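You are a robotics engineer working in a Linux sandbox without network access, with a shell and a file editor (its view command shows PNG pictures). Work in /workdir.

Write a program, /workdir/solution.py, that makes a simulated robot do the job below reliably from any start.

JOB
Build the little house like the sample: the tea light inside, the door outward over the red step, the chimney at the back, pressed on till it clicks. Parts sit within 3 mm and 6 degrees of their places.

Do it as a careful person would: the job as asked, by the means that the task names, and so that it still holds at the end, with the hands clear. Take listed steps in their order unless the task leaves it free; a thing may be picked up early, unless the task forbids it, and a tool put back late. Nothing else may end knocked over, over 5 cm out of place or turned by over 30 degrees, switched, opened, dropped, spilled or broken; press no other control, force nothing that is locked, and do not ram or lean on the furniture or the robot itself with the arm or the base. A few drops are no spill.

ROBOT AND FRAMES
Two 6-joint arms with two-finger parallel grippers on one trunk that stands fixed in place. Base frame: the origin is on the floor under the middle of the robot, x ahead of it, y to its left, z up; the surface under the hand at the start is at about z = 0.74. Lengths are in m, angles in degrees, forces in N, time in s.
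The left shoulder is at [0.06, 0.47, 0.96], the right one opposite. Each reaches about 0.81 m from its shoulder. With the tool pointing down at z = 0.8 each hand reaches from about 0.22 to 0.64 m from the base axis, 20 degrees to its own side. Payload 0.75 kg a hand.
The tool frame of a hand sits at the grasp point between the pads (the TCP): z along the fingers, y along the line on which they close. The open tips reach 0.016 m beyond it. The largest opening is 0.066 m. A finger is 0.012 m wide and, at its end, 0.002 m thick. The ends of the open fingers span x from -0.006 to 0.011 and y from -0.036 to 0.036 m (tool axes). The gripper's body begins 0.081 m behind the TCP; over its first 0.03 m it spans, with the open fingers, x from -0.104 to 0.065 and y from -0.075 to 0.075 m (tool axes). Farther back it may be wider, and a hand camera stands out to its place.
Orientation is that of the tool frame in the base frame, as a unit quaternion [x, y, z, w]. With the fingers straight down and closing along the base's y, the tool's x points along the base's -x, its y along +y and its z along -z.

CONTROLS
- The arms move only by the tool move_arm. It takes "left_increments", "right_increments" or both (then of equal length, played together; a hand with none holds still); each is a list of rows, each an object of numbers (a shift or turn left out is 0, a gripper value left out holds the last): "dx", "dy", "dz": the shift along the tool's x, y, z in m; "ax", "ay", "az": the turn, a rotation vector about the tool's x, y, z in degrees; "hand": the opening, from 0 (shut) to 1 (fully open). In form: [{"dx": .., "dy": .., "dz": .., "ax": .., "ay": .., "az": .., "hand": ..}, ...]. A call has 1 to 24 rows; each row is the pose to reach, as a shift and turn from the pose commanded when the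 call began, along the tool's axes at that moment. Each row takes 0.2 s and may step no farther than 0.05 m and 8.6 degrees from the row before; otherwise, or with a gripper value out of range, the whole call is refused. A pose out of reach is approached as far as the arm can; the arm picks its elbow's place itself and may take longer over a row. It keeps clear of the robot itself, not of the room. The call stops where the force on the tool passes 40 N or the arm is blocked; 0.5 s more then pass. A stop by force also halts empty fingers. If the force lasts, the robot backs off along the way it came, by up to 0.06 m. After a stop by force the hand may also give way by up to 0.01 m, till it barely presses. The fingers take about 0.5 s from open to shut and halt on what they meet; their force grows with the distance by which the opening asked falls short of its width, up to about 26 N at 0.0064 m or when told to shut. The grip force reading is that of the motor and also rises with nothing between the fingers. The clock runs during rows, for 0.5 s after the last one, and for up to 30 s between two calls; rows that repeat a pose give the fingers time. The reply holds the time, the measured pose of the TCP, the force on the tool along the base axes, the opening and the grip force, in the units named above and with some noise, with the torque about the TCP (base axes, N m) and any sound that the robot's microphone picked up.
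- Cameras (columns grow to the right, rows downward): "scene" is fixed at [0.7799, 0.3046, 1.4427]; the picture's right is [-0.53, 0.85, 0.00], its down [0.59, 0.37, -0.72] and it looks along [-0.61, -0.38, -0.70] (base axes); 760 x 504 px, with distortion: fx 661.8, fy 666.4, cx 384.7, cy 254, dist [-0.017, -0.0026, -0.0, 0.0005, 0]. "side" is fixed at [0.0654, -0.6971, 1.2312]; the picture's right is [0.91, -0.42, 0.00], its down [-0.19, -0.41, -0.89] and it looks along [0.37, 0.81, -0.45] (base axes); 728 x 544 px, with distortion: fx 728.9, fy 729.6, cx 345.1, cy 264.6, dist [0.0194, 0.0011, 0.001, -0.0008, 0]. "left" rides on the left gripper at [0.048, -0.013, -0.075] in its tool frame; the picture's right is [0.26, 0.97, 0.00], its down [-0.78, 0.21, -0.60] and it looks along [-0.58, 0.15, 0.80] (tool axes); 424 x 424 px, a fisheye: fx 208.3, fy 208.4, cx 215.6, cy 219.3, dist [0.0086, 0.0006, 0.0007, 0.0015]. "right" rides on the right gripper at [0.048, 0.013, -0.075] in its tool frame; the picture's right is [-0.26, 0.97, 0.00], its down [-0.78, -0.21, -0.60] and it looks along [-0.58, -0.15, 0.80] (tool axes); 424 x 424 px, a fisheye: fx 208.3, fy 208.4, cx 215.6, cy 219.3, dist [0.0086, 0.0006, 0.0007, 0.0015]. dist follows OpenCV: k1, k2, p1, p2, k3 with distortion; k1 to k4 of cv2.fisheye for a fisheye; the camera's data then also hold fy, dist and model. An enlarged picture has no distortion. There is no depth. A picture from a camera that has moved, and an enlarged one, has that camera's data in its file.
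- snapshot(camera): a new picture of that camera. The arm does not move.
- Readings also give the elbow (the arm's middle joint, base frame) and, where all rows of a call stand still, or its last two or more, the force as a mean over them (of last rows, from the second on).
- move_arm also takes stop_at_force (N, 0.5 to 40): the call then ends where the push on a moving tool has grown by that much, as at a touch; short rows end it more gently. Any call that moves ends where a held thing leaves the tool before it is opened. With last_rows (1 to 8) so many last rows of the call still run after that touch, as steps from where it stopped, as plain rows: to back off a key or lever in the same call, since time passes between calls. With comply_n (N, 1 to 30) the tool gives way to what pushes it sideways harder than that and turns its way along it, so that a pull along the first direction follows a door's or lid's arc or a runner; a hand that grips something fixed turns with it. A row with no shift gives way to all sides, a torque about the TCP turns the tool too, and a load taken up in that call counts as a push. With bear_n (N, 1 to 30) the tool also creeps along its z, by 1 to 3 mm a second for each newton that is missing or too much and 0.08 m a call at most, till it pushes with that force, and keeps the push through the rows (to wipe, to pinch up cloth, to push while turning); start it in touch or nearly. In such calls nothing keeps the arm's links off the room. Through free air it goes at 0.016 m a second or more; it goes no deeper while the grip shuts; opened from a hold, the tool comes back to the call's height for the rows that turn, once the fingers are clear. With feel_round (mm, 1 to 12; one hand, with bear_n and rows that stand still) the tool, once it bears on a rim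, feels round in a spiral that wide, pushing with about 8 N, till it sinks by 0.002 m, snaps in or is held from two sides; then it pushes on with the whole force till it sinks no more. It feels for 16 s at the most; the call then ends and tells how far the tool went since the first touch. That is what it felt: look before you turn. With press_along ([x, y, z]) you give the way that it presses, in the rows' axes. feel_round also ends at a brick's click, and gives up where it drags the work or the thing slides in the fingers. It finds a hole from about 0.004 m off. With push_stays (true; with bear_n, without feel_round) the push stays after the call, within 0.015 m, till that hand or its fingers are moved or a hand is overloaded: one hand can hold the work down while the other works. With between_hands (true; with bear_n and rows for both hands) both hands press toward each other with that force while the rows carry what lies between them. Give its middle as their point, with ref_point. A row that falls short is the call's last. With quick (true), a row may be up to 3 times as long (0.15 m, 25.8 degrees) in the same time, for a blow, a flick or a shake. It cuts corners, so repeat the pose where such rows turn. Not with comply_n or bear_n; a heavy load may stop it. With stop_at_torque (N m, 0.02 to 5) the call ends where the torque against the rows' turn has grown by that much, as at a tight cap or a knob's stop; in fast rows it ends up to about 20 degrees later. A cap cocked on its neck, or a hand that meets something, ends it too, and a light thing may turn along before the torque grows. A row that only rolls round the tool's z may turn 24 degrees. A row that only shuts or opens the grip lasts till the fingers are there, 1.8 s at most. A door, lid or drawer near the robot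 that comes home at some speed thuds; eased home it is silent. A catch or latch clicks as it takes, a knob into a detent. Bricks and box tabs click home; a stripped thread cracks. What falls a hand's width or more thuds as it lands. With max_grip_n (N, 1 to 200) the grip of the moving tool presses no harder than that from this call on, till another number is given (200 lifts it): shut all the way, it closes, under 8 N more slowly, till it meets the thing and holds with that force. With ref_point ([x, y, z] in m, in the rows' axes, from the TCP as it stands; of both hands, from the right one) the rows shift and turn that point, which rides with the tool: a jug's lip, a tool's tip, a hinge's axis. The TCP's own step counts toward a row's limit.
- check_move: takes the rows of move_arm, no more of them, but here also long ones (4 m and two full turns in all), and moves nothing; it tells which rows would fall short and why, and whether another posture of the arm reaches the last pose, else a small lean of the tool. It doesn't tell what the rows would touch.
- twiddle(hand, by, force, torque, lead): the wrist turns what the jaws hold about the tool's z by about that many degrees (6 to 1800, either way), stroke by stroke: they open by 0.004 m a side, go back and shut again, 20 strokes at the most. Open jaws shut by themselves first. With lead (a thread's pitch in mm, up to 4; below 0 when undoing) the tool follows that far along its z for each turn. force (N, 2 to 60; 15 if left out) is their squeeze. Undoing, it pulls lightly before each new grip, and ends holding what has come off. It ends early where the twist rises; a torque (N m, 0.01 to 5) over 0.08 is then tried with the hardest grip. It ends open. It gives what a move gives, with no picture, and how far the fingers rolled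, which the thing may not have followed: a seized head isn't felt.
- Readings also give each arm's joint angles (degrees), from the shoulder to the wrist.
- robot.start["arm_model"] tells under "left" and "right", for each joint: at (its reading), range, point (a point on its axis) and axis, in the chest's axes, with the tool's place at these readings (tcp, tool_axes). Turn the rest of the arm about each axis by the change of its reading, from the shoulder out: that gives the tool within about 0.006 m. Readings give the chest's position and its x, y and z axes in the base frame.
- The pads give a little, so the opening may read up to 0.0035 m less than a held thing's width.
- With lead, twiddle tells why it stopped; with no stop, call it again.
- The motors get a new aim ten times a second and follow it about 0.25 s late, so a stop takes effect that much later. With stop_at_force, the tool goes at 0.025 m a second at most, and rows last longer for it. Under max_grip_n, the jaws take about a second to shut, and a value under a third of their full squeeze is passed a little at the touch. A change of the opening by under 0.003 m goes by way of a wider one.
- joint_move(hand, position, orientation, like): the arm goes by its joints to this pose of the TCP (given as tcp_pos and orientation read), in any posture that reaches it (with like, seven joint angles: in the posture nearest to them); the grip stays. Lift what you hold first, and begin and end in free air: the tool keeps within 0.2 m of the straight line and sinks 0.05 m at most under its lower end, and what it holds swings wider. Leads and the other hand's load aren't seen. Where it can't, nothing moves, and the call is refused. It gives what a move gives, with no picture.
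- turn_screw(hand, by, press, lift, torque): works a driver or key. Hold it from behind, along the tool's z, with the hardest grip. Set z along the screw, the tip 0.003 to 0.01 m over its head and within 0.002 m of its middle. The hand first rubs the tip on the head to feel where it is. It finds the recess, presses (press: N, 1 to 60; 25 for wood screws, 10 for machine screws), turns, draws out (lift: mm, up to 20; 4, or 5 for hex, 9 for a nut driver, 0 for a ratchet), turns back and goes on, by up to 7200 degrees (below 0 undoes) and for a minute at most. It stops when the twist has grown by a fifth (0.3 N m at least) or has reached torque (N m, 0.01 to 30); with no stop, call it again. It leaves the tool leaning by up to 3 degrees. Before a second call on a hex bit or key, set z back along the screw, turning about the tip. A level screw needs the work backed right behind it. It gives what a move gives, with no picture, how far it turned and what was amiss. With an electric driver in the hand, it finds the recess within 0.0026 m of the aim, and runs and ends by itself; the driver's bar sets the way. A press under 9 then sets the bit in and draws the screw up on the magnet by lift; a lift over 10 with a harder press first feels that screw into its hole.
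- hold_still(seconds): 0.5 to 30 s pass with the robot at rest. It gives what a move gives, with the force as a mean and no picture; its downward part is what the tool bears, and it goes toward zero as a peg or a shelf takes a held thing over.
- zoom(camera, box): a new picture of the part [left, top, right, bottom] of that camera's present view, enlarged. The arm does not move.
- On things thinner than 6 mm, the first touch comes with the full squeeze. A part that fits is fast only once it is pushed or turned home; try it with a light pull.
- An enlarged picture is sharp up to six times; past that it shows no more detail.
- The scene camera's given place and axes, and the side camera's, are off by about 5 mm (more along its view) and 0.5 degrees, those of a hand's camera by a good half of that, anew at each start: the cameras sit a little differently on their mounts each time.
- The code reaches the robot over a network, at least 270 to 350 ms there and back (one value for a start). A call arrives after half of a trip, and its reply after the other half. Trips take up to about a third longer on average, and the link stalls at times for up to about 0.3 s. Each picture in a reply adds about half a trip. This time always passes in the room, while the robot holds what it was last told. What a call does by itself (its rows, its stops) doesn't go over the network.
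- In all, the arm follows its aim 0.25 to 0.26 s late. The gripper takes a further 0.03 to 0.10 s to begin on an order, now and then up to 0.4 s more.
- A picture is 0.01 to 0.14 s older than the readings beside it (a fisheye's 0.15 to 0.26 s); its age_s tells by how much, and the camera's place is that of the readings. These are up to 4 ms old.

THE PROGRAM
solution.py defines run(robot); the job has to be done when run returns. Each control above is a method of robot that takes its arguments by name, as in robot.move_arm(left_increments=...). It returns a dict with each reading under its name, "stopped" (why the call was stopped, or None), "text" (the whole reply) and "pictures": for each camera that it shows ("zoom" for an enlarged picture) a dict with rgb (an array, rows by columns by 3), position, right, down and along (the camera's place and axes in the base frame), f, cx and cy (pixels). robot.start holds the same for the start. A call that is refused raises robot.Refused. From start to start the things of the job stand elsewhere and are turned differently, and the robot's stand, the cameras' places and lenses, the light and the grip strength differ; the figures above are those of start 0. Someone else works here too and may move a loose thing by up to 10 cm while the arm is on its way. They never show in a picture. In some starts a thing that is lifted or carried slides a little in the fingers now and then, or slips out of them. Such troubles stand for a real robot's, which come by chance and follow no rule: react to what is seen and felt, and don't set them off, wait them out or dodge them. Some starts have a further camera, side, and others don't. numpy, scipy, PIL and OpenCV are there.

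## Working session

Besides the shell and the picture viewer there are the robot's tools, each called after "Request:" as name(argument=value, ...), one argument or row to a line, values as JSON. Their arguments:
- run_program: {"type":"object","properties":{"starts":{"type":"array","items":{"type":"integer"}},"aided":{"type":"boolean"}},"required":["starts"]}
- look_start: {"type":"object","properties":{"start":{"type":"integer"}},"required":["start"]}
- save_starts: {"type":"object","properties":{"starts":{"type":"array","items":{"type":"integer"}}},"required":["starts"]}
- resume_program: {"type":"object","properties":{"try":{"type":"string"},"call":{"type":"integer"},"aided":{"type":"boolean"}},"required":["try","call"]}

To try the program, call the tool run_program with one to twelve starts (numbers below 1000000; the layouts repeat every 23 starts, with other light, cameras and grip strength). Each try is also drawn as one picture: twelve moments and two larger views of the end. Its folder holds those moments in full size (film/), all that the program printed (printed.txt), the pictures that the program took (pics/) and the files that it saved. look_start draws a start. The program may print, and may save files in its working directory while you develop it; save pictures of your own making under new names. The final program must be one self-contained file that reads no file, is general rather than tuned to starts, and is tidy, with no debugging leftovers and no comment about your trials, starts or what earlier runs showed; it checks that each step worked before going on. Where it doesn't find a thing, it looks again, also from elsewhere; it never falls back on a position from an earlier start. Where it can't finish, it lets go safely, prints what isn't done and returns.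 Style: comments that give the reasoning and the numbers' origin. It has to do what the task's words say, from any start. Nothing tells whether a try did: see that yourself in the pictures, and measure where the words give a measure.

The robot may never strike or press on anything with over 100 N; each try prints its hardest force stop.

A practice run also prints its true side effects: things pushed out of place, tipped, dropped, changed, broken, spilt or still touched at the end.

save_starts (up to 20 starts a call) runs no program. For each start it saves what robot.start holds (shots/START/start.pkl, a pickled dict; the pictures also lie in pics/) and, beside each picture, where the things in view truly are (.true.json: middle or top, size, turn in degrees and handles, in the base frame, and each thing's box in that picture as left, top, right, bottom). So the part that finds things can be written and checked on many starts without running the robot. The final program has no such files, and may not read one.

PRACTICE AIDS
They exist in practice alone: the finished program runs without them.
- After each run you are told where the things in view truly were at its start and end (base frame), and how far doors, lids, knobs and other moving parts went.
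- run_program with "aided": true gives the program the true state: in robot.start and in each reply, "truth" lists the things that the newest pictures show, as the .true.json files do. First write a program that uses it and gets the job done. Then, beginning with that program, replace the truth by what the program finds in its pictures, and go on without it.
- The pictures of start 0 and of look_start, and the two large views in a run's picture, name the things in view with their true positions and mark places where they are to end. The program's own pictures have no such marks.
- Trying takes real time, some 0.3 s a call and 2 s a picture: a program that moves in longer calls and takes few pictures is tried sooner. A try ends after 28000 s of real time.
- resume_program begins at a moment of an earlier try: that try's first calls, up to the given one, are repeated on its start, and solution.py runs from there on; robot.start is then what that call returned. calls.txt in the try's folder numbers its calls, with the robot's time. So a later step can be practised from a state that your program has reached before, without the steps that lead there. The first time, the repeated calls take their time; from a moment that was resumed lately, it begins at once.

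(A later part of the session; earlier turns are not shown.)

```bash
cd /workdir && cat src/50_plan*
```

```text
# ----------------------------------------------------------------------------------------------
# Planning: who carries a part and how, ways through the air, and places to look from.
# ----------------------------------------------------------------------------------------------

LIFT = 20.0     # a grasp must stay within reach this far up and back, to go in and out straight
APPROACH = 60.0     # the hand first stops this far back from a grasp, to look
GAP = 20.0      # to keep from all things while travelling; the hand may stray by half of it
MIDDLE = np.array([390.0, 0.0])     # where both arms reach the table best
EASY_REACH = 540.0      # from a shoulder, seen from above, with the hand upright
MEETINGS = np.array([on_table(*MIDDLE, yaw) @ shift(z=height) @ turn("z", towards) @ turn("y", tilt) @ turn("z", -towards)
                     for height, yaw, tilt, towards
                     in grid((120, 180, 240), range(0, 360, 15), (0, 25, 50, 75), range(0, 360, 45))])
Plan = namedtuple("Plan", "arm grasp place")


class Place(namedtuple("Place", "home seat depth")):
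    """A pose on a home (or, with none, in the room) that a part enters going `depth` mm down."""

    @property
    def pose(self):
        return self.home.pose @ self.seat if self.home else self.seat


def places(home, depth, angles, *seats):
    return [Place(home, seat @ turn("z", angle), depth) for seat in seats for angle in angles]


class Thing(Body):
    """A body on the table. A part of the house has equally good seats, and a wall slots to wait in."""

    def __init__(self, world, name, shape, grasps=None, rescues=None, seats=(), slots=(), steady=0):
        super().__init__(world, name, shape)
        self.steady = steady    # let go on the table at this tilt (half of what topples it), it rights itself
        self.grasps, self.rescues, self.seats, self.slots = grasps, rescues, seats, slots
        self.is_round = len(seats) == len(ROUND)
        self.turns = [turn("z", angle) for angle in ((0,) if self.is_round else range(0, 360, 20))]
        self.local, self.done = on_table(*MIDDLE), False
        self.attempts = self.setbacks = 0   # tries to mount it, and troubles since it was picked up

    def is_at(self, place, distance, angle):
        relative = inv(place.pose) @ self.pose
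        return (norm(apply(relative, self.shape.middle) - self.shape.middle) < distance
                and (tilt_of(relative) if self.is_round else norm(to_six(relative)[3:])) < angle)

    def vacant(self, candidates):
        """Those of these places in which no other part stands."""
        others = [body for body in self.world.bodies() if body is not self and body.parent]
        return [place for place in candidates if place.home.known and not any(
            body.parent is place.home and norm((body.local - place.seat)[:3, 3]) < TAB for body in others)]

    def homes(self):
        """That on which the thing stands in a seat or a slot: a list of one, or empty."""
        return [place.home for place in self.vacant([*self.seats, *self.slots]) if self.is_at(place, 4, 8)][:1]

    def has_room(self):
        """Whether the thing can be where it is thought to be: no more than a tab of it is inside others."""
        points = apply(self.pose, self.shape.feelers)
        inside = [shape.distances(apply(inv(pose), points)) < -0.5 for shape, pose in obstacles_of(self.world, *self.stack())]
        return np.any(inside, axis=0).mean() < 0.25 or bool(self.homes())

    def shapes_at(self, pose):
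        """The part, with what stands on it, at another pose."""
        return [Placed(body.shape, pose @ inv(self.pose) @ body.pose) for body in self.stack()]


def things_of(world):
    return [body for body in world.bodies() if isinstance(body, Thing)]


def obstacles_of(world, *but):
    return [Placed(thing.shape, thing.pose) for thing in (*things_of(world), world.trunk) if thing not in but]


def clearance(movers, obstacles, enough):
    """The least gap between two lists of placed shapes, or `enough` if it is wider than that."""
    gap = enough
    for shape, pose in movers:
        for other, other_pose in obstacles:
            if norm(apply(pose, shape.middle) - apply(other_pose, other.middle)) < shape.radius + other.radius + gap:
                relative = inv(other_pose) @ pose
                gap = min(gap, other.distances(apply(relative, shape.feelers)).min(),
                          shape.distances(apply(inv(relative), other.feelers)).min())
    return gap


def is_clear(movers, obstacles, gap):
    """Whether placed shapes keep a gap all round, and more to the table with the low things on it."""
    lowest = min(apply(pose, shape.corners)[:, 2].min() for shape, pose in movers)
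    return lowest > TABLE_Z + 10 + gap and clearance(movers, obstacles, gap) >= gap


class Holds:
    """What it costs each arm to hold a part at one pose with each grasp; infinity where it can't."""

    def __init__(self, arms, part, grasps, pose):
        self.arms, self.part, self.grasps, self.pose = arms, part, grasps, pose
        self.obstacles = obstacles_of(part.world, *part.stack())
        self.crowding = lru_cache(None)(self.crowding)
        above = grasps.possible(pose)
        tools = pose @ grasps.poses[above]
        lean = np.degrees(np.arccos(np.clip(-tools[:, 2, 2], -1, 1)))
        self.costs = np.full((len(arms), len(grasps)), np.inf)
        for arm, costs in zip(arms, self.costs):
            margin = arm.margin(np.array([tools, shift(z=LIFT) @ tools, tools @ shift(z=-LIFT)])).min(0)
            strain = np.maximum(10 - margin, 0) / 25 + np.abs(arm.inverse(tools)[:, 5]) / 800
            costs[above] = np.where(margin > 0, strain + lean / 500 + (np.maximum(lean - 35, 0) / 30) ** 2, np.inf)

    def crowding(self, index):
        """The further cost of a grasp for coming near other things; worked out only when asked for."""
        grasp = self.grasps[index]
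        near, far = 6, 15   # the gaps that the fingers and the palm would like to have
        for back in (0, APPROACH / 2, APPROACH):
            palm, *fingers = hand_at(self.pose @ grasp.pose @ shift(z=-back), grasp.opening)
            near, far = clearance(fingers, self.obstacles, near), clearance([palm], self.obstacles, far)
            if near < 0.3 or far < 4:
                return np.inf
        if clearance(hand_at(grasp.pose, grasp.width + 2.5), self.part.shapes_at(np.eye(4)), 1) < 0:
            return np.inf
        return (6 - near) / 5 + (15 - far) / 10

    def some(self, arm, count):
        """Good grasps for one of the arms that differ from each other: (cost, grasp)."""
        costs, chosen = self.grasps.costs + self.costs[self.arms.index(arm)], []
        cameras = self.grasps.poses @ (50, 0, -80, 1)
        while len(chosen) < count and costs.min() < np.inf:
            index = costs.argmin()
            if self.crowding(index) < np.inf:
                chosen.append((costs[index] + self.crowding(index), self.grasps[index]))
                costs[norm(cameras - cameras[index], axis=1) < 25] = np.inf
            costs[index] = np.inf
        return chosen


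def plan_put(arm, targets):
    """The best of these places for the part that an arm holds, as it holds it; or None."""
    grasps = Grasps([arm.grasp._replace(pose=inv(arm.held.local), width=arm.grasp.opening)])
    options = [(cost, place) for place in targets for cost, _ in Holds([arm], arm.held, grasps, place.pose).some(arm, 1)]
    return min(options, key=lambda option: option[0])[1] if options else None


class Routes:
    """Ways to carry one part while all else stays put. Each is a list of plans; empty if there is none."""

    def __init__(self, arms, part, upright=()):
        self.arms, self.part, self.upright, self.known = arms, part, upright, {}

    def holds(self, grasps, pose):
        key = id(grasps), pose.tobytes()
            self.known[key] = Holds(self.arms, self.part, grasps, pose)

    def direct(self, start, targets, grasps=None):
        """The best way for one arm to take the part from a pose to one of these places."""
        grasps = grasps or self.part.grasps
        first, lasts = self.holds(grasps, start), [self.holds(grasps, place.pose) for place in targets]
        costs = np.reshape([grasps.costs + first.costs + last.costs for last in lasts], (-1, *first.costs.shape))
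        best, least = [], np.inf
        for flat in np.argsort(costs, axis=None):
            target, arm, grasp = np.unravel_index(flat, costs.shape)
            cost = costs[target, arm, grasp]
            if cost >= least:
                break
            cost += first.crowding(grasp)
            if cost < least and cost + lasts[target].crowding(grasp) < least:
                best, least = [Plan(self.arms[arm], grasps[grasp], targets[target])], cost + lasts[target].crowding(grasp)
            least -= 0.001      # small gains are not worth a long search
        return best

    def by_handover(self, start, targets):
        """One arm lifts the part and holds it out, and the other takes it to one of these places."""
        part, options, obstacles = self.part, [], obstacles_of(self.part.world, *self.part.stack())
        for giver, taker in (self.arms, self.arms[::-1]):
            gives = self.holds(part.rescues, start).some(giver, 25)
            options += [(cost + more, giver, give, Plan(taker, take, place))
                        for place in (targets if gives else ()) for grasps in (part.grasps, part.rescues)
                        for more, take in self.holds(grasps, place.pose).some(taker, 15) for cost, give in gives]
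        meetings = MEETINGS @ shift(*-part.shape.middle)
        for _, giver, give, plan in sorted(options, key=lambda option: option[0]):
            pair = (giver, give), plan[:2]
            if any(clearance(*[hand_at(grasp.pose @ shift(z=-back), grasp.opening) for (_, grasp), back in zip(pair, backs)],
                             10) < 10 for backs in ((0, 0), (40, 0), (0, 40))):
                continue
            margin = np.min([arm.margin(meetings @ grasp.pose @ shift(z=-back))
                             for arm, grasp in pair for back in (0, APPROACH)], axis=0)
            # The taker's camera should look down, to see the part against the table.
            costs = np.maximum(20 - margin, 0) / 10 + meetings[:, 2, 3] / 200 + 3 * (meetings @ plan.grasp.pose)[:, 2, 2]
            for meeting in meetings[margin > 3][np.argsort(costs[margin > 3])[:100]]:
                near, far = ([arm_at(arm, meeting @ grasp.pose @ shift(z=-back), grasp.opening) for arm, grasp in pair]
                             for back in (0, APPROACH))
                if is_clear(sum(near + far, part.shapes_at(meeting)), obstacles, 25) and clearance(*near, 9) >= 9:
                    return [Plan(giver, give, Place(None, meeting, 0)), plan]
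        return []

    @cached_property
    def handy(self):
        """Those of the upright places from which an arm can take the part straight to its seat."""
        run = len(ROUND) if self.part.is_round else 1
        return [place for i in range(0, len(self.upright), run) if self.direct(self.upright[i].pose, self.part.seats)
                for place in self.upright[i:i + run]]

    def onward(self, start):
        """The simplest way to the part's seat, or to a place where it stands handy."""
        part = self.part
        route = self.direct(start, part.seats) or self.direct(start, self.handy)
        if route:
            return route
        tilted = [Place(None, resting(part, place.pose @ turn(axis, sign * part.steady)), 0)
                  for place in self.handy for axis in "xy"[:2 - part.is_round] for sign in (-1, 1)]
        return (self.direct(start, self.handy + (tilted if part.steady else part.seats), part.rescues)
                or self.by_handover(start, part.seats) or self.by_handover(start, self.handy[::len(self.handy) // 9 + 1]))

    def roundabout(self, lying):
        """A way to one of these places, where the part lies so that it can go on from there."""
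        routes = (self.direct(self.part.pose, [lying[i]], self.part.rescues)
                  for i in np.random.default_rng(0).permutation(len(lying)))
        return next((route for route in islice(filter(None, routes), 25) if self.onward(route[0].place.pose)), [])

    def dragging(self, covered):
        """(arm, pose, shift) for a fingertip to draw the part to where it can go on from; or None."""
        part, obstacles = self.part, obstacles_of(self.part.world, *self.part.stack())
        top = np.r_[part.middle[:2], max(*relief(part.middle[None, :2], [part]), part.middle[2])]
        touches = sorted(from_above([(0, 0, 0, 0)], ROUND, 0, 0, 0), key=lambda touch: touch.cost)

        def cost(move):
            gaps = [clearance(part.shapes_at(shift(*share * move) @ part.pose), obstacles, 30) for share in np.linspace(0, 1, 8)]
            return (10 * max(min(gaps[0], 3) - min(gaps), 0) - gaps[-1] + norm(move) / 15
                    + norm((part.middle + move)[:2] - MIDDLE) / 5 + 200 * covered((part.corners + move)[:, :2]).mean())

        def drags():
            for move in sorted((length * turn("z", angle)[:3, 0] for length, angle in grid((30, 60, 100, 150), ROUND)), key=cost)[:20]:
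                yield from islice(((arm, shift(*top) @ touch.pose, move) for touch in touches for arm in self.arms
                                   for way in [np.array([shift(*top + share * move) @ touch.pose for share in (0, 0.5, 1)])]
                                   if arm.margin(way).min() > 0
                                   and all(clearance(hand_at(pose, 0), obstacles, 4) >= 4 for pose in way)), 1)

        options = list(drags())
        return next((drag for drag in options if self.onward(shift(*drag[2]) @ part.pose)), options and options[0])


def arm_at(arm, pose, opening):
    """The shapes of an arm's hand, forearm and load."""
    load = arm.held.shapes_at(pose @ arm.held.local) if arm.held else []
    return [*hand_at(pose, opening), Placed(LIMB, arm.joints.elbow(arm.inverse(pose))), *load]


def plan_way(arm, goal, obstacles, opening):
    """Joint goals that go straight up, over and straight down: the lowest such way that is clear.

    Where something is overhead at one end, such as the other hand, the way there leads aside."""
    def shapes(joints):
        return arm_at(arm, arm.forward(joints), opening)

    def comes_no_nearer(leg, end):
        least = clearance(arm_at(arm, end, opening), obstacles, 8) - 3
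        return all(clearance(shapes(joints), obstacles, 8) > least for joints in leg)

    start, ends = arm.goal_pose, []
    for distance, azimuth in grid((50, 100, 150), ROUND):
        aside = shift(*distance * turn("z", azimuth)[:3, 0])
        ends += [(aside @ start, goal)] * int(arm.margin(aside @ start) > 0)
        ends += [(start, aside @ goal)] * int(arm.margin(aside @ goal) > 0)
    for first, last in [(start, goal), *ends]:
        out = [] if first is start else arm.line(start, first, 15.0)
        back = [] if last is goal else arm.line(last, goal, 15.0)
        for height in np.arange(min(start[2, 3], goal[2, 3]), TABLE_Z + 400, 20):
            high_first, high_last = (shift(z=max(height - pose[2, 3], 0)) @ pose for pose in (first, last))
            up, down = out + arm.line(first, high_first, 15.0), arm.line(high_last, last, 15.0) + back
            over = arm.swing(up[-1], arm.inverse(arm.within_reach(high_last)), 22.0 if arm.held else 32.0)
            if all(is_clear(shapes(joints), obstacles, GAP) for joints in [up[-1], *over]):
                if comes_no_nearer(up, start) and comes_no_nearer(down, goal):
                    return up + over + over[-1:] + down + down[-1:]
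                break
    raise Trouble(f"the {arm.side} arm has no clear way")


def plan_carry(arm, goal, obstacles, covered):
    """Joint goals that carry the held part low, round other things and away from the table's edge,
    so that it would not bounce far if it slipped. Empty if the arm can't go that way.

    The way is sought among the poses of the direct swing, each shifted aside by various amounts
    and lowered as far as it may be."""
    cells, step = grid(CELL_X, CELL_Y), 15.0
    off = np.hypot(*np.mgrid[-4:5, -4:5]) * CELL
    ball = np.where(off < GAP + 2, np.sqrt(np.abs((GAP + 2) ** 2 - off ** 2)), -np.inf)
    floor = grey_dilation(np.maximum(relief(cells, obstacles), TABLE_Z + 10).reshape(len(CELL_X), -1), structure=ball)
    room = CELL * distance_transform_edt(~covered(cells).reshape(floor.shape))

    swing = [arm.goal, *arm.swing(arm.goal, arm.inverse(arm.within_reach(goal)), step)]
    nodes = grid(range(len(swing)), range(-8, 9), range(-8, 9))
    poses = np.array([arm.forward(joints) for joints in swing])[nodes[:, 0].astype(int)]
    poses[:, :2, 3] += step * nodes[:, 1:]
    lifts = []
    for shape, pose in [*hand_at(np.eye(4), arm.width), *arm.held.shapes_at(arm.held.local)]:
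        points = apply(pose, shape.feelers) @ poses[:, :3, :3].transpose(0, 2, 1) + poses[:, None, :3, 3]
        lifts.append((floor[cells_at(points)] - points[..., 2]).max(1))
    poses[:, 2, 3] += np.max(lifts, axis=0)

    # A part bounces about as far as it falls.
    middles = (poses @ arm.held.local @ (*arm.held.shape.middle, 1))[:, :3]
    fall = middles[:, 2] - middles[:, 2].min() + 10 + GAP
    beyond = arm.margin(poses) < -MARGIN_SPARE
    risks = fall / 400 + np.exp(-room[cells_at(middles)] / fall) + 100 * beyond
    a, b = KDTree(nodes).query_pairs(1.8, output_type="ndarray").T
    lengths = norm(middles[a] - middles[b], axis=1) + 5
    graph = coo_matrix((lengths * (risks[a] + risks[b]), (a, b)), (len(nodes), len(nodes)))
    first, *_, last = np.flatnonzero(~nodes[:, 1:].any(1))
    onward, way = dijkstra(graph, False, last, return_predecessors=True)[1], [first]
    while way[-1] != last:
        way.append(onward[way[-1]])
    if beyond[way].any():
        return []

    goals = []
    for here, there in zip([arm.goal_pose, *poses[way]], [*poses[way], goal]):
        rise = (there - here)[2, 3]
        if abs(rise) > step:    # go round the corner of a high step
            corner = shift(z=rise) @ here if rise > 0 else shift(z=-rise) @ there
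            goals, here = goals + arm.line(here, corner, 20.0), corner
        goals += arm.line(here, there, 20.0)
    return goals + goals[-1:]


def viewpoints(arms, points, count, facing):
    """(arm, pose) for hand cameras to see points that face one way, from directions that differ."""
    centre, obstacles, options, chosen = points.mean(0), obstacles_of(arms[0].world), [], []
    for azimuth, tilt in grid(ROUND, (10, 25, 40, 55)):
        lean = turn("z", azimuth) @ turn("y", tilt) @ turn("z", -azimuth)
        eye = centre + 260 * lean[:3, 2]
        shown = (cast(eye, unit(points - eye), obstacles)[0] > norm(points - eye, axis=1) - 1).mean()
        shown *= min(lean[:3, 2] @ facing / 0.4, 1)
        for arm in arms:
            # The camera's best view is just past the fingertips, 20 degrees off the tool's axis.
            pose = (shift(*eye) @ lean @ turn("z", bearing(centre - arm.joints.shoulder)) @ turn("y", 20)
                    @ DOWN @ shift(*-arm.eye.local[:3, 3]))
            if arm.margin(pose) > 0 and is_clear(arm_at(arm, pose, OPENING), obstacles, 35):
                options.append([shown - abs(tilt - 25) / 100, lean[:3, 2], arm, pose])
    for _ in range(min(count, len(options))):
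        _, direction, *view = max(options, key=lambda option: option[0])
        chosen.append(view)
        for option in options:
            option[0] -= np.exp(-(norm(option[1] - direction) / 0.6) ** 2)
    return chosen


def parking_pose(arm, eyes):
    """A pose high at the arm's own side, where it hides as little as it can from cameras at `eyes`."""
    work = grid(range(270, 580, 25), range(-300, 230, 25), [TABLE_Z + 20])
    poses = [shift(x, y * arm.joints.shoulder[1], 1060) @ turn("z", yaw) @ DOWN
             for x, y, yaw in grid((290, 240), (0.9, 1.1, 0.75), (0, -70, 70))]

    def hidden(pose):
        return sum(np.isfinite(cast(eye, unit(work - eye), arm_at(arm, pose, OPENING))[0]).sum() for eye in eyes)

    return min((pose for pose in poses if arm.margin(pose) > 0), key=hidden)


def free_spots(arms, part, covered, obstacles, wish):
    """Spots on the bare table with room for a part, those in reach and near a wished-for point first.

    `covered(points)` tells where the table is not bare."""
    cells, spots = grid(CELL_X, CELL_Y), []
    taken = covered(cells)
    for shape, pose in obstacles:
        sides = ConvexHull(apply(pose, shape.corners)[:, :2]).equations
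        taken |= (cells @ sides[:, :2].T + sides[:, 2]).max(1) < CELL
    room = CELL * distance_transform_edt(~taken.reshape(len(CELL_X), -1)).ravel() - 0.85 * part.shape.radius
    far = np.min([norm(cells - arm.joints.shoulder[:2], axis=1) for arm in arms], axis=0) - EASY_REACH
    costs = np.where(room > 12, norm(cells - wish, axis=1) - 3 * np.minimum(room, 50) + 2 * np.maximum(far, 0), np.inf)
    while len(spots) < 8 and costs.min() < np.inf:
        spots.append(cells[costs.argmin()])
        costs[norm(cells - spots[-1], axis=1) < 60] = np.inf
    return spots


def resting(part, pose):
    """The pose, raised or lowered until the part just touches the table."""
    return shift(z=TABLE_Z - apply(pose, part.shape.corners)[:, 2].min()) @ pose


def rests(part, spots, *tilts):
    """Places for a part on these spots of the table, tipped in one of these ways, facing any way."""
    return [Place(None, resting(part, on_table(*spot, yaw) @ tilt @ shift(*-part.shape.middle)), 0)
            for spot in spots for tilt in tilts for yaw in ROUND]


# ----------------------------------------------------------------------------------------------
# Planning a site for the base. The holder is mostly out of the right arm's reach, and the base
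# out of the left arm's.
# ----------------------------------------------------------------------------------------------

def footprint_gap(sites, body):
    """The gap, seen from above, between a body and the base at each site (x, y, yaw)."""
    corners = apply(body.pose, body.shape.corners)[:, :2]
    hull = corners[ConvexHull(corners).vertices] @ (1, 1j)
    rim = np.concatenate([np.linspace(a, b, int(abs(b - a) / 12) + 1, endpoint=False)
                          for a, b in zip(hull, np.roll(hull, 1))])
    local = (rim - (sites[:, :1] + 1j * sites[:, 1:2])) * np.exp(-1j * np.radians(sites[:, 2:]))
    half = BASE.corners.max(0)
    return np.maximum(np.abs(local.real) - half[0], np.abs(local.imag) - half[1]).min(1)


def site_of(body):
    return np.array([*body.pose[:2, 3], yaw_of(body.pose)])


def in_the_way(start, sites, body):
    """Whether the base would come too near a body when it slides from `start` to each site."""
    least = min(12.0, footprint_gap(start[None], body)[0] - 1)
    return np.any([footprint_gap(start + share * (sites - start), body) < least
                   for share in np.linspace(0.1, 1, 10)], axis=0)


def reach_cost(arms, part, base_poses, relayed):
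    """For each pose of the base, the cost of the best grasp that reaches the part's seat and,
    unless the other arm relays it, the part."""
    wrists = np.array([apply(grasp.pose, (0, 0, -HAND)) for grasp in part.grasps])
    best = np.full(len(base_poses), np.inf)

    def spans(arm, poses):
        shoulder = (inv(poses) @ (*arm.joints.shoulder - LIFT * UP, 1))[..., None, :3]
        return norm(wrists - shoulder, axis=-1)

    for arm in arms:
        picks = (spans(arm, part.pose) < LONGEST_SPAN - 9) & part.grasps.possible(part.pose) | relayed
        for home, seat, _ in part.seats:
            seat = home.seats[0].seat @ seat if home.seats else seat
            # The base won't come to lie exactly where it is meant to, so keep more in hand there.
            puts = spans(arm, base_poses @ seat) < LONGEST_SPAN - 18
            best = np.minimum(best, np.where(picks & puts, part.grasps.costs, np.inf).min(1))
    return best


def plan_site(arms, base, parts, relayed, covered):
    """Where to slide the base so that some arm can bring each part; None if there is no such place.

    Short slides and upright grasps are preferred, and ways along which no part has to be cleared.
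    """
    start = site_of(base)
    moves = grid(range(-260, 121, 10), range(-200, 261, 10), range(-150, 151, 10))
    sites, costs = start + moves, norm(moves[:, :2], axis=1) / 150 + np.abs(moves[:, 2]) / 70

    def add(extra):
        keep = np.isfinite(costs + extra)
        return sites[keep], (costs + extra)[keep]

    underside = grid(np.linspace(-65, 65, 7), np.linspace(-52, 52, 6), [0], [1])
    sites, costs = add(np.where(covered(on_table(*sites.T)[:, :2, 3]), np.inf, 0))
    for part in sorted(parts, key=lambda part: len(part.grasps) * len(part.seats)):
        sites, costs = add(reach_cost(arms, part, on_table(*sites.T), part in relayed))
    for thing in things_of(base.world):
        if thing.parent is None and thing is not base:
            clearing = 1 + thing.shape.radius / 25 if thing in parts else np.inf
            sites, costs = add(np.where(in_the_way(start, sites, thing), clearing, 0))
    for share in (0.5, 1):
        poses = on_table(*(start + share * (sites - start)).T)
        off = covered((underside @ poses.transpose(0, 2, 1))[..., :2]).mean(1)
        sites, costs = add(np.where(off < 0.2, 25 * off, np.inf))   # at most its rim may be off the bare table

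    for _ in range(min(len(sites), 80)):
        site = sites[costs.argmin()]
        gone = [part for part in parts if part.parent is None and in_the_way(start, site[None], part)[0]]
        if all_in_reach(arms, base, on_table(*site), parts, gone + relayed):
            return site
        costs += 0.6 * np.exp(-(norm(sites - site, axis=1) / 22) ** 2)    # its neighbours may well fail too
    return None


def all_in_reach(arms, base, pose, parts, gone=()):
    """Whether the parts can be mounted one by one on the base at this pose, without
    regard to where those that are `gone` stand now."""
    state = base.world.state()
    try:
        base.local = pose
        for part in gone:
            part.found = False
        for part in parts:
            seats = part.vacant(part.seats)
            route = Routes(arms, part).direct(seats[0].pose if part in gone else part.pose, seats)
            if not route:
                return False
            (part.parent, part.local, _), part.found = route[0].place, True
        return True
    finally:
        base.world.restore(state)
        for part in gone:
            part.found = True


def plan_slide(arms, base, site, obstacles):
    """The (arm, grasp, poses of the base) that get farthest along the way to a site."""
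    start = site_of(base)
    count = int(max(norm((site - start)[:2]) / 8, abs(site[2] - start[2]) / 4)) + 2
    way, options = on_table(*np.linspace(start, site, count).T), []
    for arm in arms:
        for grasp in base.grasps:
            margins = arm.margin(shift(z=LIFT) @ way @ grasp.pose)
            length = 0
            while (length < count and margins[length] > 0
                   and clearance(hand_at(way[length] @ grasp.pose, grasp.opening), obstacles, 6) >= 6):
                length += 1
            if length > 1:
                cost = grasp.cost + max(10 - margins[:length].min(), 0) / 20 - 8 * length / count
                options.append((cost + abs(arm.inverse(way[0] @ grasp.pose)[5]) / 400, arm, grasp, way[:length]))
    if not options:
        raise Trouble("no arm can take hold of the base")
    return min(options, key=lambda option: option[0])[1:]
```

```bash
cd /workdir && cat src/55_scout* 
```

```text
# ----------------------------------------------------------------------------------------------
# Getting about, and keeping track of the things.
# ----------------------------------------------------------------------------------------------

# How far off a thing may be (shifts and turns in its own frame; for a held one, at the fingertips).
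IN_SLOT = np.array([0.3, 0.25, 0.1, 1.5, 0.2, 0.6])
NUDGED = np.array([1.5, 1.5, 0.0, 0.0, 0.0, 1.0])
LET_GO = np.array([1.0, 1.0, 1.5, 2.5, 2.5, 2.0])
PINCHED = np.array([1.5, 0.3, 1.5, 1.5, 2.5, 1.5])
SLIPPED = np.array([6.0, 0.3, 6.0, 3.0, 15.0, 3.0])
HUNT_REACH = 55.0   # how far round one place a fallen part is sought in one set of pictures


class Scout:
    """Knows the things of the job and where they are."""

    def __init__(self, robot):
        self.link, self.world = Link(robot), World()
        self.arms = [Arm(self.link, self.world, side) for side in ("left", "right")]
        self.sight = Sight(self.link, self.world, self.arms)
        eyes = [self.sight.mounts[camera].pose[:3, 3] for camera in self.sight.fixed]
        self.parking = {arm: parking_pose(arm, eyes) for arm in self.arms}
        thing = partial(Thing, self.world)
        self.sample, self.holder = thing("sample", HOUSE), thing("holder", HOLDER)
        self.base = thing("base", BASE, BASE_GRASPS)
        on_base, in_holder = partial(places, self.base, TAB), partial(places, self.holder, TAB, (0, 180))
        self.light = thing("tea light", TEA_LIGHT, LIGHT_GRASPS, LIGHT_RESCUES, on_base(ROUND, LIGHT_SEAT), steady=35)
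        sides = [thing("side wall", SIDE_WALL, SIDE_GRASPS, SIDE_RESCUES, on_base((0, 180), seat),
                       in_holder(*SIDE_SLOTS)) for seat in SIDE_SEATS]
        # The door's gable gets its door once a picture has shown where that is.
        self.door, self.window = self.gables = [
            thing(name, WINDOW_GABLE, GABLE_GRASPS, GABLE_RESCUES, on_base(angles, seat), in_holder(*GABLE_SLOTS))
            for name, angles, seat in (("door gable", [0], DOOR_SEAT), ("window gable", (0, 180), WINDOW_SEAT))]
        self.roof = thing("roof", ROOF, ROOF_GRASPS, ROOF_RESCUES, places(self.base, 0, [0], ROOF_SEAT), steady=20)
        self.chimney = thing("chimney", CHIMNEY, CHIMNEY_GRASPS, CHIMNEY_RESCUES,
                             places(self.roof, PEG, ROUND, CHIMNEY_SEAT), steady=14)
        # The side walls go before the gables: between two gables they would have only 0.5 mm to spare.
        self.walls = sides + self.gables
        self.parts = [self.light, *self.walls, self.roof, self.chimney]
        for wall, slot in zip(self.walls, SIDE_SLOTS + GABLE_SLOTS):
            wall.put(self.holder.pose @ slot, IN_SLOT, self.holder)
            wall.regain()
        self.holder.lose()

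    def other(self, arm):
        return self.arms[arm is self.arms[0]]

    def go(self, arm, goal, opening=None):
        obstacles = obstacles_of(self.world, *(arm.held.stack() if arm.held else ()))
        other = self.other(arm)
        way = arm.held and plan_carry(arm, goal, obstacles, self.covered)
        obstacles += arm_at(other, other.pose, other.width)
        arm.follow(way or plan_way(arm, goal, obstacles, max(arm.width, opening or 0)))
        if opening and not arm.held and abs(opening - arm.width) > 0.5:
            arm.grip(opening)

    def travel(self, arm, goal, opening=None):
        """Takes an arm to a pose, after the other one has made room (unless it holds out a part)."""
        self.park(self.other(arm))
        self.go(arm, goal, opening)

    def park(self, *arms):
        for arm in arms:
            if not arm.held and norm((arm.pose - self.parking[arm])[:3, 3]) > 50:
                self.go(arm, self.parking[arm])

    def look_round(self, arm):
        """A wide picture of all that stands on the table, which corrects the arm's offsets."""
        standing = [thing for thing in things_of(self.world) if thing.family()[0].parent is None]
        view = self.sight.picture(arm.side)
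        if standing and any(self.sight.match(view, standing).values()):
            self.sight.map_table(view)

    def hand_cameras(self, points, count, arms=None, facing=UP):
        """Brings hand cameras to see these points from several sides, and names each in its turn."""
        arms = arms or [arm for arm in self.arms if arm.held] or self.arms
        views = viewpoints(arms, points, count, facing)
        for arm, pose in sorted(views, key=lambda view: view[0] is not views[0][0]):
            self.travel(arm, pose, OPENING)
            self.look_round(arm)
            yield arm.side

    def cameras(self, points, count, facing=UP):
        yield from self.sight.fixed
        yield from self.hand_cameras(points, count, facing=facing)

    def survey(self):
        """Finds all things, and measures the errors of both arms by them and by their own fingers."""
        self.park(*self.arms)
        for arm in self.arms:
            arm.find_aim()
        self.review()
        for camera in self.sight.fixed:
            self.sight.first_views[camera] = view = self.sight.keep(self.sight.picture(camera))
            self.sight.map_table(view)
        for arm in self.arms:
            thing = min(self.holder, self.base, key=lambda thing: norm(thing.middle - arm.joints.shoulder))
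            for camera in self.hand_cameras(thing.corners, 1, [arm]):
                for opening in (OPENING, 30):
                    arm.grip(opening)
                    self.sight.look([camera], arm.fingers, focus=apply(arm.pose, grid((-15, 20), (-55, 55), (-10, 16))))
                self.look_round(arm)
                self.sight.look([camera], thing.stack())
        self.find_door()

    def find_door(self):
        """Looks which gable in the holder has the red door, and on which side."""
        slots = self.door.slots
        for slot in slots:
            for camera in self.cameras(apply(slot.pose, DOOR_POINTS), 2, facing=-slot.pose[:3, 1]):
                view = self.sight.picture(camera, np.vstack([body.corners for body in self.holder.stack()]))
                if view and any(self.sight.match(view, self.holder.stack()).values()):
                    reds = [share(self.sight.redness(view, place.pose), 12) for place in slots]
                    if max(reds) > SEEN:
                        index = np.argmax(reds)
                        self.door.shape = self.door.own_shape = DOOR_GABLE
                        self.door.put(slots[index].pose, IN_SLOT, self.holder)
                        self.window.put(slots[index - 2].pose, IN_SLOT, self.holder)
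                        return
        self.holder.lose()
        self.holder.upset = True    # so that it is sought with all cameras
        raise Trouble("no gable shows a door")

    def review(self):
        """Makes sure that all things are still where they were, and looks for those that are not."""
        families = [thing.stack() for thing in things_of(self.world) if thing.parent is None]
        for family in families:
            family[0].loosen(NUDGED, on_table(*family[0].middle[:2]))
        # The wide picture is too coarse to measure by; it only tells what needs a closer look.
        state = self.world.state()
        verdicts = self.sight.match(self.sight.picture("scene"), *families)
        self.world.restore(state)
        for family in families:
            doubtful = [thing for thing in family if not verdicts.get(thing, thing.parent)
                        and not (thing is self.light and thing.done)]   # the walls shade it too much
            if doubtful:
                self.inspect(family, doubtful)
        # The sample is found first, so that its roof and chimney are not taken for the loose ones.
        missing = [thing for thing in (self.sample, self.base, self.holder, self.roof, *self.walls, self.light,
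                                       self.chimney) if not thing.found]
        if missing:
            self.find(missing)

    def inspect(self, family, doubtful):
        missed = []
        for camera in self.cameras(np.vstack([thing.corners for thing in doubtful]), 2):
            verdicts = self.sight.look([camera], family)
            doubtful = [thing for thing in doubtful if not verdicts.get(thing)]
            missed += [] if camera in self.sight.fixed else verdicts
            if not doubtful:
                break
        for thing in doubtful:
            if thing in missed and thing.known:
                thing.upset |= thing.parent is not None
                thing.lose()

    def find(self, things):
        self.park(*self.arms)
        sweep = self.sweep()
        while standing := [thing for thing in things if not thing.found and not thing.upset]:
            camera = next(sweep, None)
            if camera is None:
                break
            self.sight.search(camera, standing)
        for thing in things:
            if not thing.found:
                self.hunt(thing)

    def sweep(self):
        """Names the fixed cameras, then brings hand cameras over the table, strip by strip. They look
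        away from the robot, so that even at the table's edge a dark thing shows against white."""
        yield from self.sight.fixed
        for x, y in grid((290, 440), (-50, 100, -200, -350)):
            points = grid((x - 60, x, x + 60), (y - 60, y + 60), [TABLE_Z + 10])
            yield from self.hand_cameras(points, 1, facing=np.array([-1.0, 0.0, 0.2]))

    def hunt(self, thing):
        """Looks for a thing in any position: where the table has changed, where it was, and round that."""
        last, searched = thing.middle, []
        changed = self.sight.changes(thing.shape.radius) if self.sight.first_views else []
        ring = [last + 1.7 * HUNT_REACH * turn("z", angle)[:3, 0] for angle in ROUND[::2]]
        for centre in [*changed[:1], last, *changed[1:], *ring]:
            if all(norm((centre - other)[:2]) > HUNT_REACH / 3 for other in searched):
                searched.append(centre)
                score, place = self.hunt_at(thing, centre, 0.8)
                if SEEN < score and not thing.found:    # it may lie partly outside these pictures
                    self.hunt_at(thing, place, SURE)
                if thing.found:
                    return
        raise Missing(f"the {thing.name} is not to be found")

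    def hunt_at(self, thing, centre, enough):
        """Tells how well and where the thing fits best near a centre; with enough, it counts as found."""
        centre, reach = np.r_[centre[:2], TABLE_Z + 30], HUNT_REACH + thing.shape.radius / 2
        top = max([60, *(other.corners[:, 2].max() - TABLE_Z for other in things_of(self.world)
                         if norm((other.middle - centre)[:2]) < reach)])
        points = np.array([(*p, TABLE_Z + z) for r, z in ((reach, 5), (reach / 2, 15), (reach / 4, 35), (reach / 2, top + 20))
                           for p in circle(*centre[:2], r, 12)])
        views = [self.sight.keep(view) for camera in self.cameras(points, 3)
                 for view in [self.sight.picture(camera, points)] if view]
        poses = likely_poses(views, thing.shape, centre, HUNT_REACH, things_of(self.world))
        poses += [place.pose for place in thing.vacant([*thing.seats[:1], *thing.slots])
                  if norm(place.pose[:2, 3] - centre[:2]) < HUNT_REACH]
        state = self.world.state()
        score, place = self.sight.try_poses(views, thing, poses, CLIMBED), thing.middle
        if score > enough:
            thing.regain()
            self.settle(thing)
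        else:
            self.world.restore(state)
        return score, place

    @staticmethod
    def settle(thing):
        """Notes how a thing that was found again lies: it may have fallen into a seat or a slot."""
        pose = thing.pose
        if thing.is_round:      # its grasps are laid out from its x axis, so take one that is level
            pose = pose @ turn("z", bearing(pose[2]) + 90)
        thing.put(pose, LET_GO / 2, *thing.homes())
        thing.upset = thing.parent is None and thing.rescues is not None

    def unsettle(self, thing):
        """Whatever the hand has touched may have moved a little, with all that is joined to it."""
        for body in thing.family():
            if body.parent is None:
                body.loosen(NUDGED, on_table(*body.middle[:2]))
            elif body in self.walls or body is self.roof:
                body.loosen(NUDGED if body is self.roof else IN_SLOT * (0.5, 0.3, 0, 1, 0, 0.5))

    def covered(self, points):
        """Whether something other than the job's things is on the table at these points, or no table."""
        sides = ConvexHull(np.vstack([thing.corners[:, :2] for thing in things_of(self.world)])).equations
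        amid = (grid(CELL_X, CELL_Y, [1]) @ sides.T).max(1).reshape(len(CELL_X), -1) < 15
        bare, not_bare = self.sight.votes
        taken = np.uint8((2 * bare <= not_bare) & ((not_bare > 0) | ~amid))
        # Specks of under 25 by 45 mm are stains and shadows.
        taken = np.maximum(*[cv2.morphologyEx(taken, cv2.MORPH_OPEN, np.ones(size)) for size in ((5, 9), (9, 5))])
        return taken[cells_at(points)] > 0

    def spots_for(self, part, wish, keep_free=()):
        return free_spots(self.arms, part, self.covered, [*keep_free, *obstacles_of(self.world, *part.stack())], wish)
```

```bash
cd /workdir && cat src/60_job*
```

```text
# ----------------------------------------------------------------------------------------------
# Taking and putting.
# ----------------------------------------------------------------------------------------------

HOVER = 7.0     # the hand may come to rest this far below its goal, so a part waits this high


class Descent:
    """A held part on its way down to a place. What counts is the middle of its foot."""

    def __init__(self, arm, place):
        self.part, self.place = arm.held, place
        middle, corners = (apply(place.pose, points) for points in (self.part.shape.middle, self.part.shape.corners))
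        self.foot = apply(inv(place.pose), [*middle[:2], corners[:, 2].min()])

    def over(self, height):
        """The hand's pose that holds the part so high over the place."""
        return shift(z=height) @ self.place.pose @ inv(self.part.local)

    @property
    def miss(self):
        return apply(self.part.pose, self.foot) - apply(self.place.pose, self.foot)

    def is_lined_up(self, distance, angle):
        return self.part.is_at(Place(None, shift(z=self.miss[2]) @ self.place.pose, 0), distance, angle)


class Handler(Scout):
    """Moves things, and checks each move by sight."""

    @property
    def clicked(self):
        return "snap" in self.link.heard

    def approach(self, arm, thing, pose, opening):
        """Brings the hand to just short of a pose in a thing's frame, looking at the thing on the way."""
        self.travel(arm, thing.pose @ pose @ shift(z=-APPROACH), opening)
        self.look_round(arm)
        for distance in (LIFT, 12):
            if not self.sight.look([arm.side], thing.family()).get(thing, True):
                if not self.sight.look(self.sight.fixed, thing.family()).get(thing):
                    if thing.parent is None:
                        thing.lose()
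                    raise Trouble(f"the {thing.name} is not where it was")
            arm.steer(thing.pose @ pose @ shift(z=-distance), 1.5)

    def take(self, arm, thing, grasp):
        """Closes the fingers on a thing."""
        self.approach(arm, thing, grasp.pose, grasp.opening)
        goal = thing.pose @ grasp.pose
        arm.glide(goal)
        if norm(apply(arm.pose, TIP) - apply(goal, TIP)) > 1.3:
            arm.steer(goal, 1.0, tries=2)
        if Grasps([grasp]).heights(thing.pose)[0] < 2.5:    # the table itself sets the height best
            arm.glide(goal, push=1.0)
        arm.grip(0, grasp.force)
        self.unsettle(thing)
        if not -PADS_GIVE < arm.width - grasp.width < 2:
            raise Trouble(f"the fingers missed the {thing.name}")

    def pick(self, arm, part, grasp):
        self.take(arm, part, grasp)
        # The closing fingers centre and square the part; along the pads it stays where it was.
        tip, meant = arm.pose @ shift(*TIP), grasp.pose @ shift(*TIP)
        offset = to_six(inv(tip) @ part.pose @ meant) * (1, 0, 1, 0, 1, 0)
        giver = part.parent if part.parent in self.arms else None
        part.put(tip @ from_six(offset) @ inv(meant), PINCHED, arm, tip)
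        arm.held, arm.grasp, part.done, part.setbacks = part, grasp, False, 0
        if giver:
            giver.held = None
            giver.grip(giver.grasp.opening)
            self.withdraw(giver, APPROACH)
        else:
            arm.glide(shift(z=LIFT) @ arm.goal_pose, 2.5)
        self.watch(arm)

    def watch(self, arm, place=None, touched=False):
        """Measures the held part and the place where it is to go, in the same pictures."""
        part, home = arm.held, place and place.home
        if home and touched:
            self.unsettle(home)
        focus = np.vstack([part.corners, apply(place.pose, grid((-45, 45), (-35, 35), [0]))]) if home else None
        groups = [home.family(), part.stack()] if home else [part.stack()]
        clearly = SURE if part is self.light else CLEARLY_SEEN      # the hand shades its white top
        for doubt, enough in ((PINCHED / 2, clearly), (SLIPPED, SEEN)):
            part.loosen(doubt, arm.pose @ shift(*TIP))
            verdicts = self.sight.look([arm.side, *self.sight.fixed], *groups, focus=focus, enough=enough)
            if not verdicts.get(home, True):
                raise Trouble(f"the {home.name} is not where it was")
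            if verdicts.get(part, True):
                return
        raise Trouble(f"the {part.name} does not sit in the fingers as it did")

    def put(self, arm, place):
        """Lowers the held part on to its place and into it."""
        part, descent = arm.held, Descent(arm, place)
        if not descent.is_lined_up(8, 10):
            # A gable comes down outside the side walls and then moves in against them.
            outward = (GAP + 8) * unit((place.pose - self.base.pose)[:3, 3] * (1, 1, 0))
            outward *= part in self.gables and place.home is self.base
            self.travel(arm, shift(*outward) @ descent.over(place.depth + LIFT))
            self.look_round(arm)
        self.watch(arm, place)
        for _ in range(5):
            if not descent.is_lined_up(np.inf, 15):
                raise Trouble(f"the {part.name} has turned in the fingers")
            arm.steer(descent.over(place.depth + HOVER), 1.3, apply(part.local, descent.foot))
            self.watch(arm, place, touched=True)
            if descent.is_lined_up(6, 8) and (self.insert if place.depth else self.lay)(arm, descent):
                return
        raise Trouble(f"the {part.name} does not go in")

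    @staticmethod
    def lay(arm, descent):
        """Nothing guides the roof along its ridge, so it must come down right. Tells whether it did."""
        arm.glide(descent.over(0), 1.0, 0.3)
        return not descent.place.home or descent.miss[2] < 2 and abs(descent.miss @ descent.place.pose[:3, 1]) < 0.9

    def insert(self, arm, descent):
        """The bevels guide a part in from 1.3 mm off; if it lands on the rim, it is slid over.
        Tells whether it went in."""
        aside, depth = np.zeros(3), descent.place.depth
        for _ in range(4):
            arm.glide(shift(*aside) @ descent.over(depth - 1), 1.0, 2.0)
            # The chimney can also sink by tipping over beside its peg, which only a picture tells.
            if descent.miss[2] > depth - 2 or arm.held is self.chimney:
                self.watch(arm, descent.place, touched=True)
                if not descent.is_lined_up(4, 6):
                    return False
            if descent.miss[2] < depth - 2:
                return self.press(arm, descent) if arm.held is self.chimney else self.push_home(arm, descent)
            aside -= descent.miss * (1, 1, 0)
        return False

    @staticmethod
    def push_home(arm, descent):
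        for push in (2.5, 4, 6):
            arm.glide(descent.over(0), 1.0, push)
            if descent.miss[2] < 1.5:
                break
        return descent.miss[2] < TAB / 2    # if the fingertips rest on the plate, the part drops the rest

    def press(self, arm, descent):
        """Presses the chimney on till it clicks, as long as it stands straight on its peg."""
        for push in (2.5, 4, 6, 9, 13):
            if not self.clicked:
                arm.glide(descent.over(0), 1.0, push)
            if self.clicked:
                return True
            self.watch(arm, descent.place, touched=True)
            if not descent.is_lined_up(2.5, 8):
                break
        return False

    def release(self, arm, home):
        part, arm.held = arm.held, None
        part.put(part.pose, LET_GO, home)
        part.upset = tilt_of(part.pose) > 20
        arm.grip(arm.grasp.opening)
        self.withdraw(arm, 45)
        self.unsettle(part)
        if not self.sight.look([arm.side, *self.sight.fixed], part.family()).get(part):
            self.inspect(part.family(), [part])

    @staticmethod
    def withdraw(arm, distance):
        arm.glide(arm.goal_pose @ shift(z=-LIFT), 2.5)
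        arm.move(arm.goal_pose @ shift(z=LIFT - distance))

    def deliver(self, arm, place):
        if arm.held is self.chimney:
            self.link.heard, self.roof.done = "", False     # the hand may drag the roof, so that is judged anew
        self.put(arm, place)
        self.release(arm, place.home)

    def transfer(self, part, route):
        """Carries a part along a route, if there is one. With two plans, it goes from hand to hand."""
        for plan in route:
            self.pick(plan.arm, part, plan.grasp)
            if plan is route[-1]:
                self.deliver(plan.arm, plan.place)
            else:
                self.travel(plan.arm, plan.place.pose @ inv(part.local))
                self.watch(plan.arm)
        return bool(route)

    def bring(self, part, targets):
        return self.transfer(part, Routes(self.arms, part).direct(part.pose, targets))

    def upright_rests(self, part):
        return part.vacant(part.slots) if part.slots else rests(part, self.spots_for(part, MIDDLE), np.eye(4))

    def set_down(self, arm):
        """Lowers the held part, as it hangs, on to a free spot and lets it go there."""
        part = arm.held
        posture = shift(*-part.pose[:3, 3]) @ part.pose
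        place = plan_put(arm, rests(part, self.spots_for(part, MIDDLE), posture))
        if not place:
            raise Trouble(f"there is no room to put the {part.name} down")
        self.travel(arm, shift(z=LIFT) @ place.pose @ inv(part.local))
        arm.glide(place.pose @ inv(part.local), push=0.5)
        self.release(arm, None)

    def drag(self, part, arm, touch, move):
        """Presses lightly on a part with the shut fingers and draws it over the table."""
        touch = inv(part.pose) @ touch
        self.approach(arm, part, touch, 1.0)
        arm.glide(part.pose @ touch, push=3.0)
        part.lose()
        part.local, part.upset = shift(*move) @ part.pose, True
        goals = arm.line(arm.goal_pose, part.pose @ touch, 3.0)
        arm.goal = goals[-1]
        arm.send([goal + arm.lead for goal in goals])
        self.withdraw(arm, APPROACH)

    def slide_base(self, site):
        base = self.base
        arm, grasp, way = plan_slide(self.arms, base, site, obstacles_of(self.world, *base.stack()))
        self.take(arm, base, grasp)
        arm.follow([arm.inverse(pose @ grasp.pose) for pose in [*way, way[-1]]])
        arm.glide(way[-1] @ grasp.pose)
        arm.relax()
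        reached = arm.pose @ inv(grasp.pose)
        base.put(on_table(*reached[:2, 3], yaw_of(reached)), 3 * NUDGED)
        arm.grip(grasp.opening)
        self.withdraw(arm, APPROACH)
        if not self.sight.look([arm.side], base.stack()).get(base):
            raise Trouble("the base is not where it was slid to")

    def recover(self):
        """After a trouble: lets go of what is pinched but not held, and gets into free air."""
        for arm in sorted(self.arms, key=lambda arm: bool(arm.held)):
            if arm.held:
                arm.glide(shift(z=LIFT) @ arm.goal_pose, 2.5)
            elif arm.pinching or not is_clear(hand_at(arm.pose, arm.width), obstacles_of(self.world), 15):
                arm.grip(arm.width + 8)
                self.withdraw(arm, APPROACH)
            arm.find_aim()


# ----------------------------------------------------------------------------------------------
# The job.
# ----------------------------------------------------------------------------------------------

class Builder(Handler):
    """Decides from what it sees what is to be done next, so it can go on after any mishap."""

    def __init__(self, robot):
        super().__init__(robot)
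        self.base_moves = 0

    def unfinished(self):
        """The parts that are not in place. A part must at first be well within the job's 3 mm and
        6 degrees, to allow for the error of the measure."""
        for part in self.parts:
            limits = (2.8, 5.5) if part.done or part.attempts > 2 else (2.0, 4.0)
            part.done = (part.known and any(part.parent is seat.home and part.is_at(seat, *limits) for seat in part.seats)
                         and (part is not self.chimney or self.clicked))
        return [part for part in self.parts if not part.done]

    def measure_house(self):
        house = self.base.stack()
        self.unsettle(self.base)
        for camera in self.cameras(np.vstack([wall.corners for wall in self.walls]), 2):
            self.sight.look([camera], house)

    def move_base(self, parts):
        """Makes one move towards a site from which these parts can be mounted, if that is needed."""
        base, arms = self.base, self.arms
        walls = [part for part in parts if part.parent is self.holder]
        for relayed in ([], walls[-1:], walls):     # as few as can be go from one arm to the other
            if self.base_moves > 7 or all_in_reach(arms, base, base.pose, parts, relayed):
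                return False
            site = plan_site(arms, base, parts, relayed, self.covered)
            if site is not None:
                break
        else:
            return False
        self.base_moves += 1
        way = [Placed(BASE, pose) for pose in on_table(*np.linspace(site_of(base), site, 6).T)]
        for part in parts:
            if part.parent is None and in_the_way(site_of(base), site[None], part)[0]:
                return any(self.bring(part, rests(part, [spot], np.eye(4)))
                           for spot in self.spots_for(part, part.middle[:2], way))
        self.slide_base(site)
        return True

    def advance(self, part):
        """Takes a part to its seat or, if no arm can, into a position from which that is easier."""
        part.attempts += 1
        if part.attempts > 10:
            raise Trouble(f"the {part.name} does not stay in place")
        routes = Routes(self.arms, part, self.upright_rests(part))
        lying = rests(part, self.spots_for(part, MIDDLE), turn("x", 90), turn("x", -90))
        if not self.transfer(part, routes.onward(part.pose) or routes.roundabout(lying)):
            drag = routes.dragging(self.covered)
            if not drag:
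                raise Trouble(f"no arm can bring the {part.name} to its place")
            self.drag(part, *drag)

    def resume(self, arm, to_seat):
        """Goes on with a part that is still held after a trouble; the more often, the more humbly."""
        part = arm.held
        part.setbacks += 1
        place = (to_seat and part.setbacks < 2 and plan_put(arm, part.seats)
                 or part.setbacks < 3 and plan_put(arm, self.upright_rests(part)))
        if place:
            self.deliver(arm, place)
        else:
            self.set_down(arm)

    def step(self):
        """Does the next thing that is needed; tells whether there was one."""
        if self.door.own_shape is not DOOR_GABLE:
            self.survey()
        self.review()
        if self.unfinished()[:1] in ([], [self.roof]) and not any(arm.held for arm in self.arms):
            self.measure_house()
        todo = self.unfinished()
        if not todo:
            return False
        part = todo[0]
        for arm in self.arms:
            if arm.held:
                self.resume(arm, arm.held is part)
                return True
        if self.roof.parent is self.base and part not in (self.roof, self.chimney):
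            if not self.bring(self.roof, self.upright_rests(self.roof)):
                raise Trouble("the roof cannot be taken off again")
            return True
        if part is self.light and not part.upset and self.bring(part, part.seats):
            return True
        # The base is gripped by its slots, so it can be moved only while they are empty.
        if not part.upset and not any(wall.parent is self.base for wall in self.walls):
            if self.move_base([other for other in todo if not other.upset]):
                return True
        self.advance(part)
        return True

    def build(self):
        troubles, shaken = [], False
        for _ in range(50):     # a smooth run takes about a dozen steps
            try:
                if shaken:
                    self.recover()
                shaken = False
                if not self.step():
                    return
            except Trouble as trouble:
                print(f"Trouble: {trouble}.")
                troubles, shaken = troubles + [str(trouble)], True
                if troubles.count(str(trouble)) > trouble.patience:
                    return

    def leave(self):
        """Puts down what is still held and takes the hands clear."""
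        for arm in self.arms * 4:
            try:
                if arm.held:
                    self.recover()
                    self.resume(arm, False)
                self.park(arm)
            except Trouble as trouble:
                print(f"Trouble: {trouble}.")


def run(robot):
    builder = Builder(robot)
    builder.build()
    builder.leave()
    unfinished = [part.name for part in builder.unfinished()]
    print(f"Not done; not in place: {', '.join(unfinished)}." if unfinished else "The house is built.")
```

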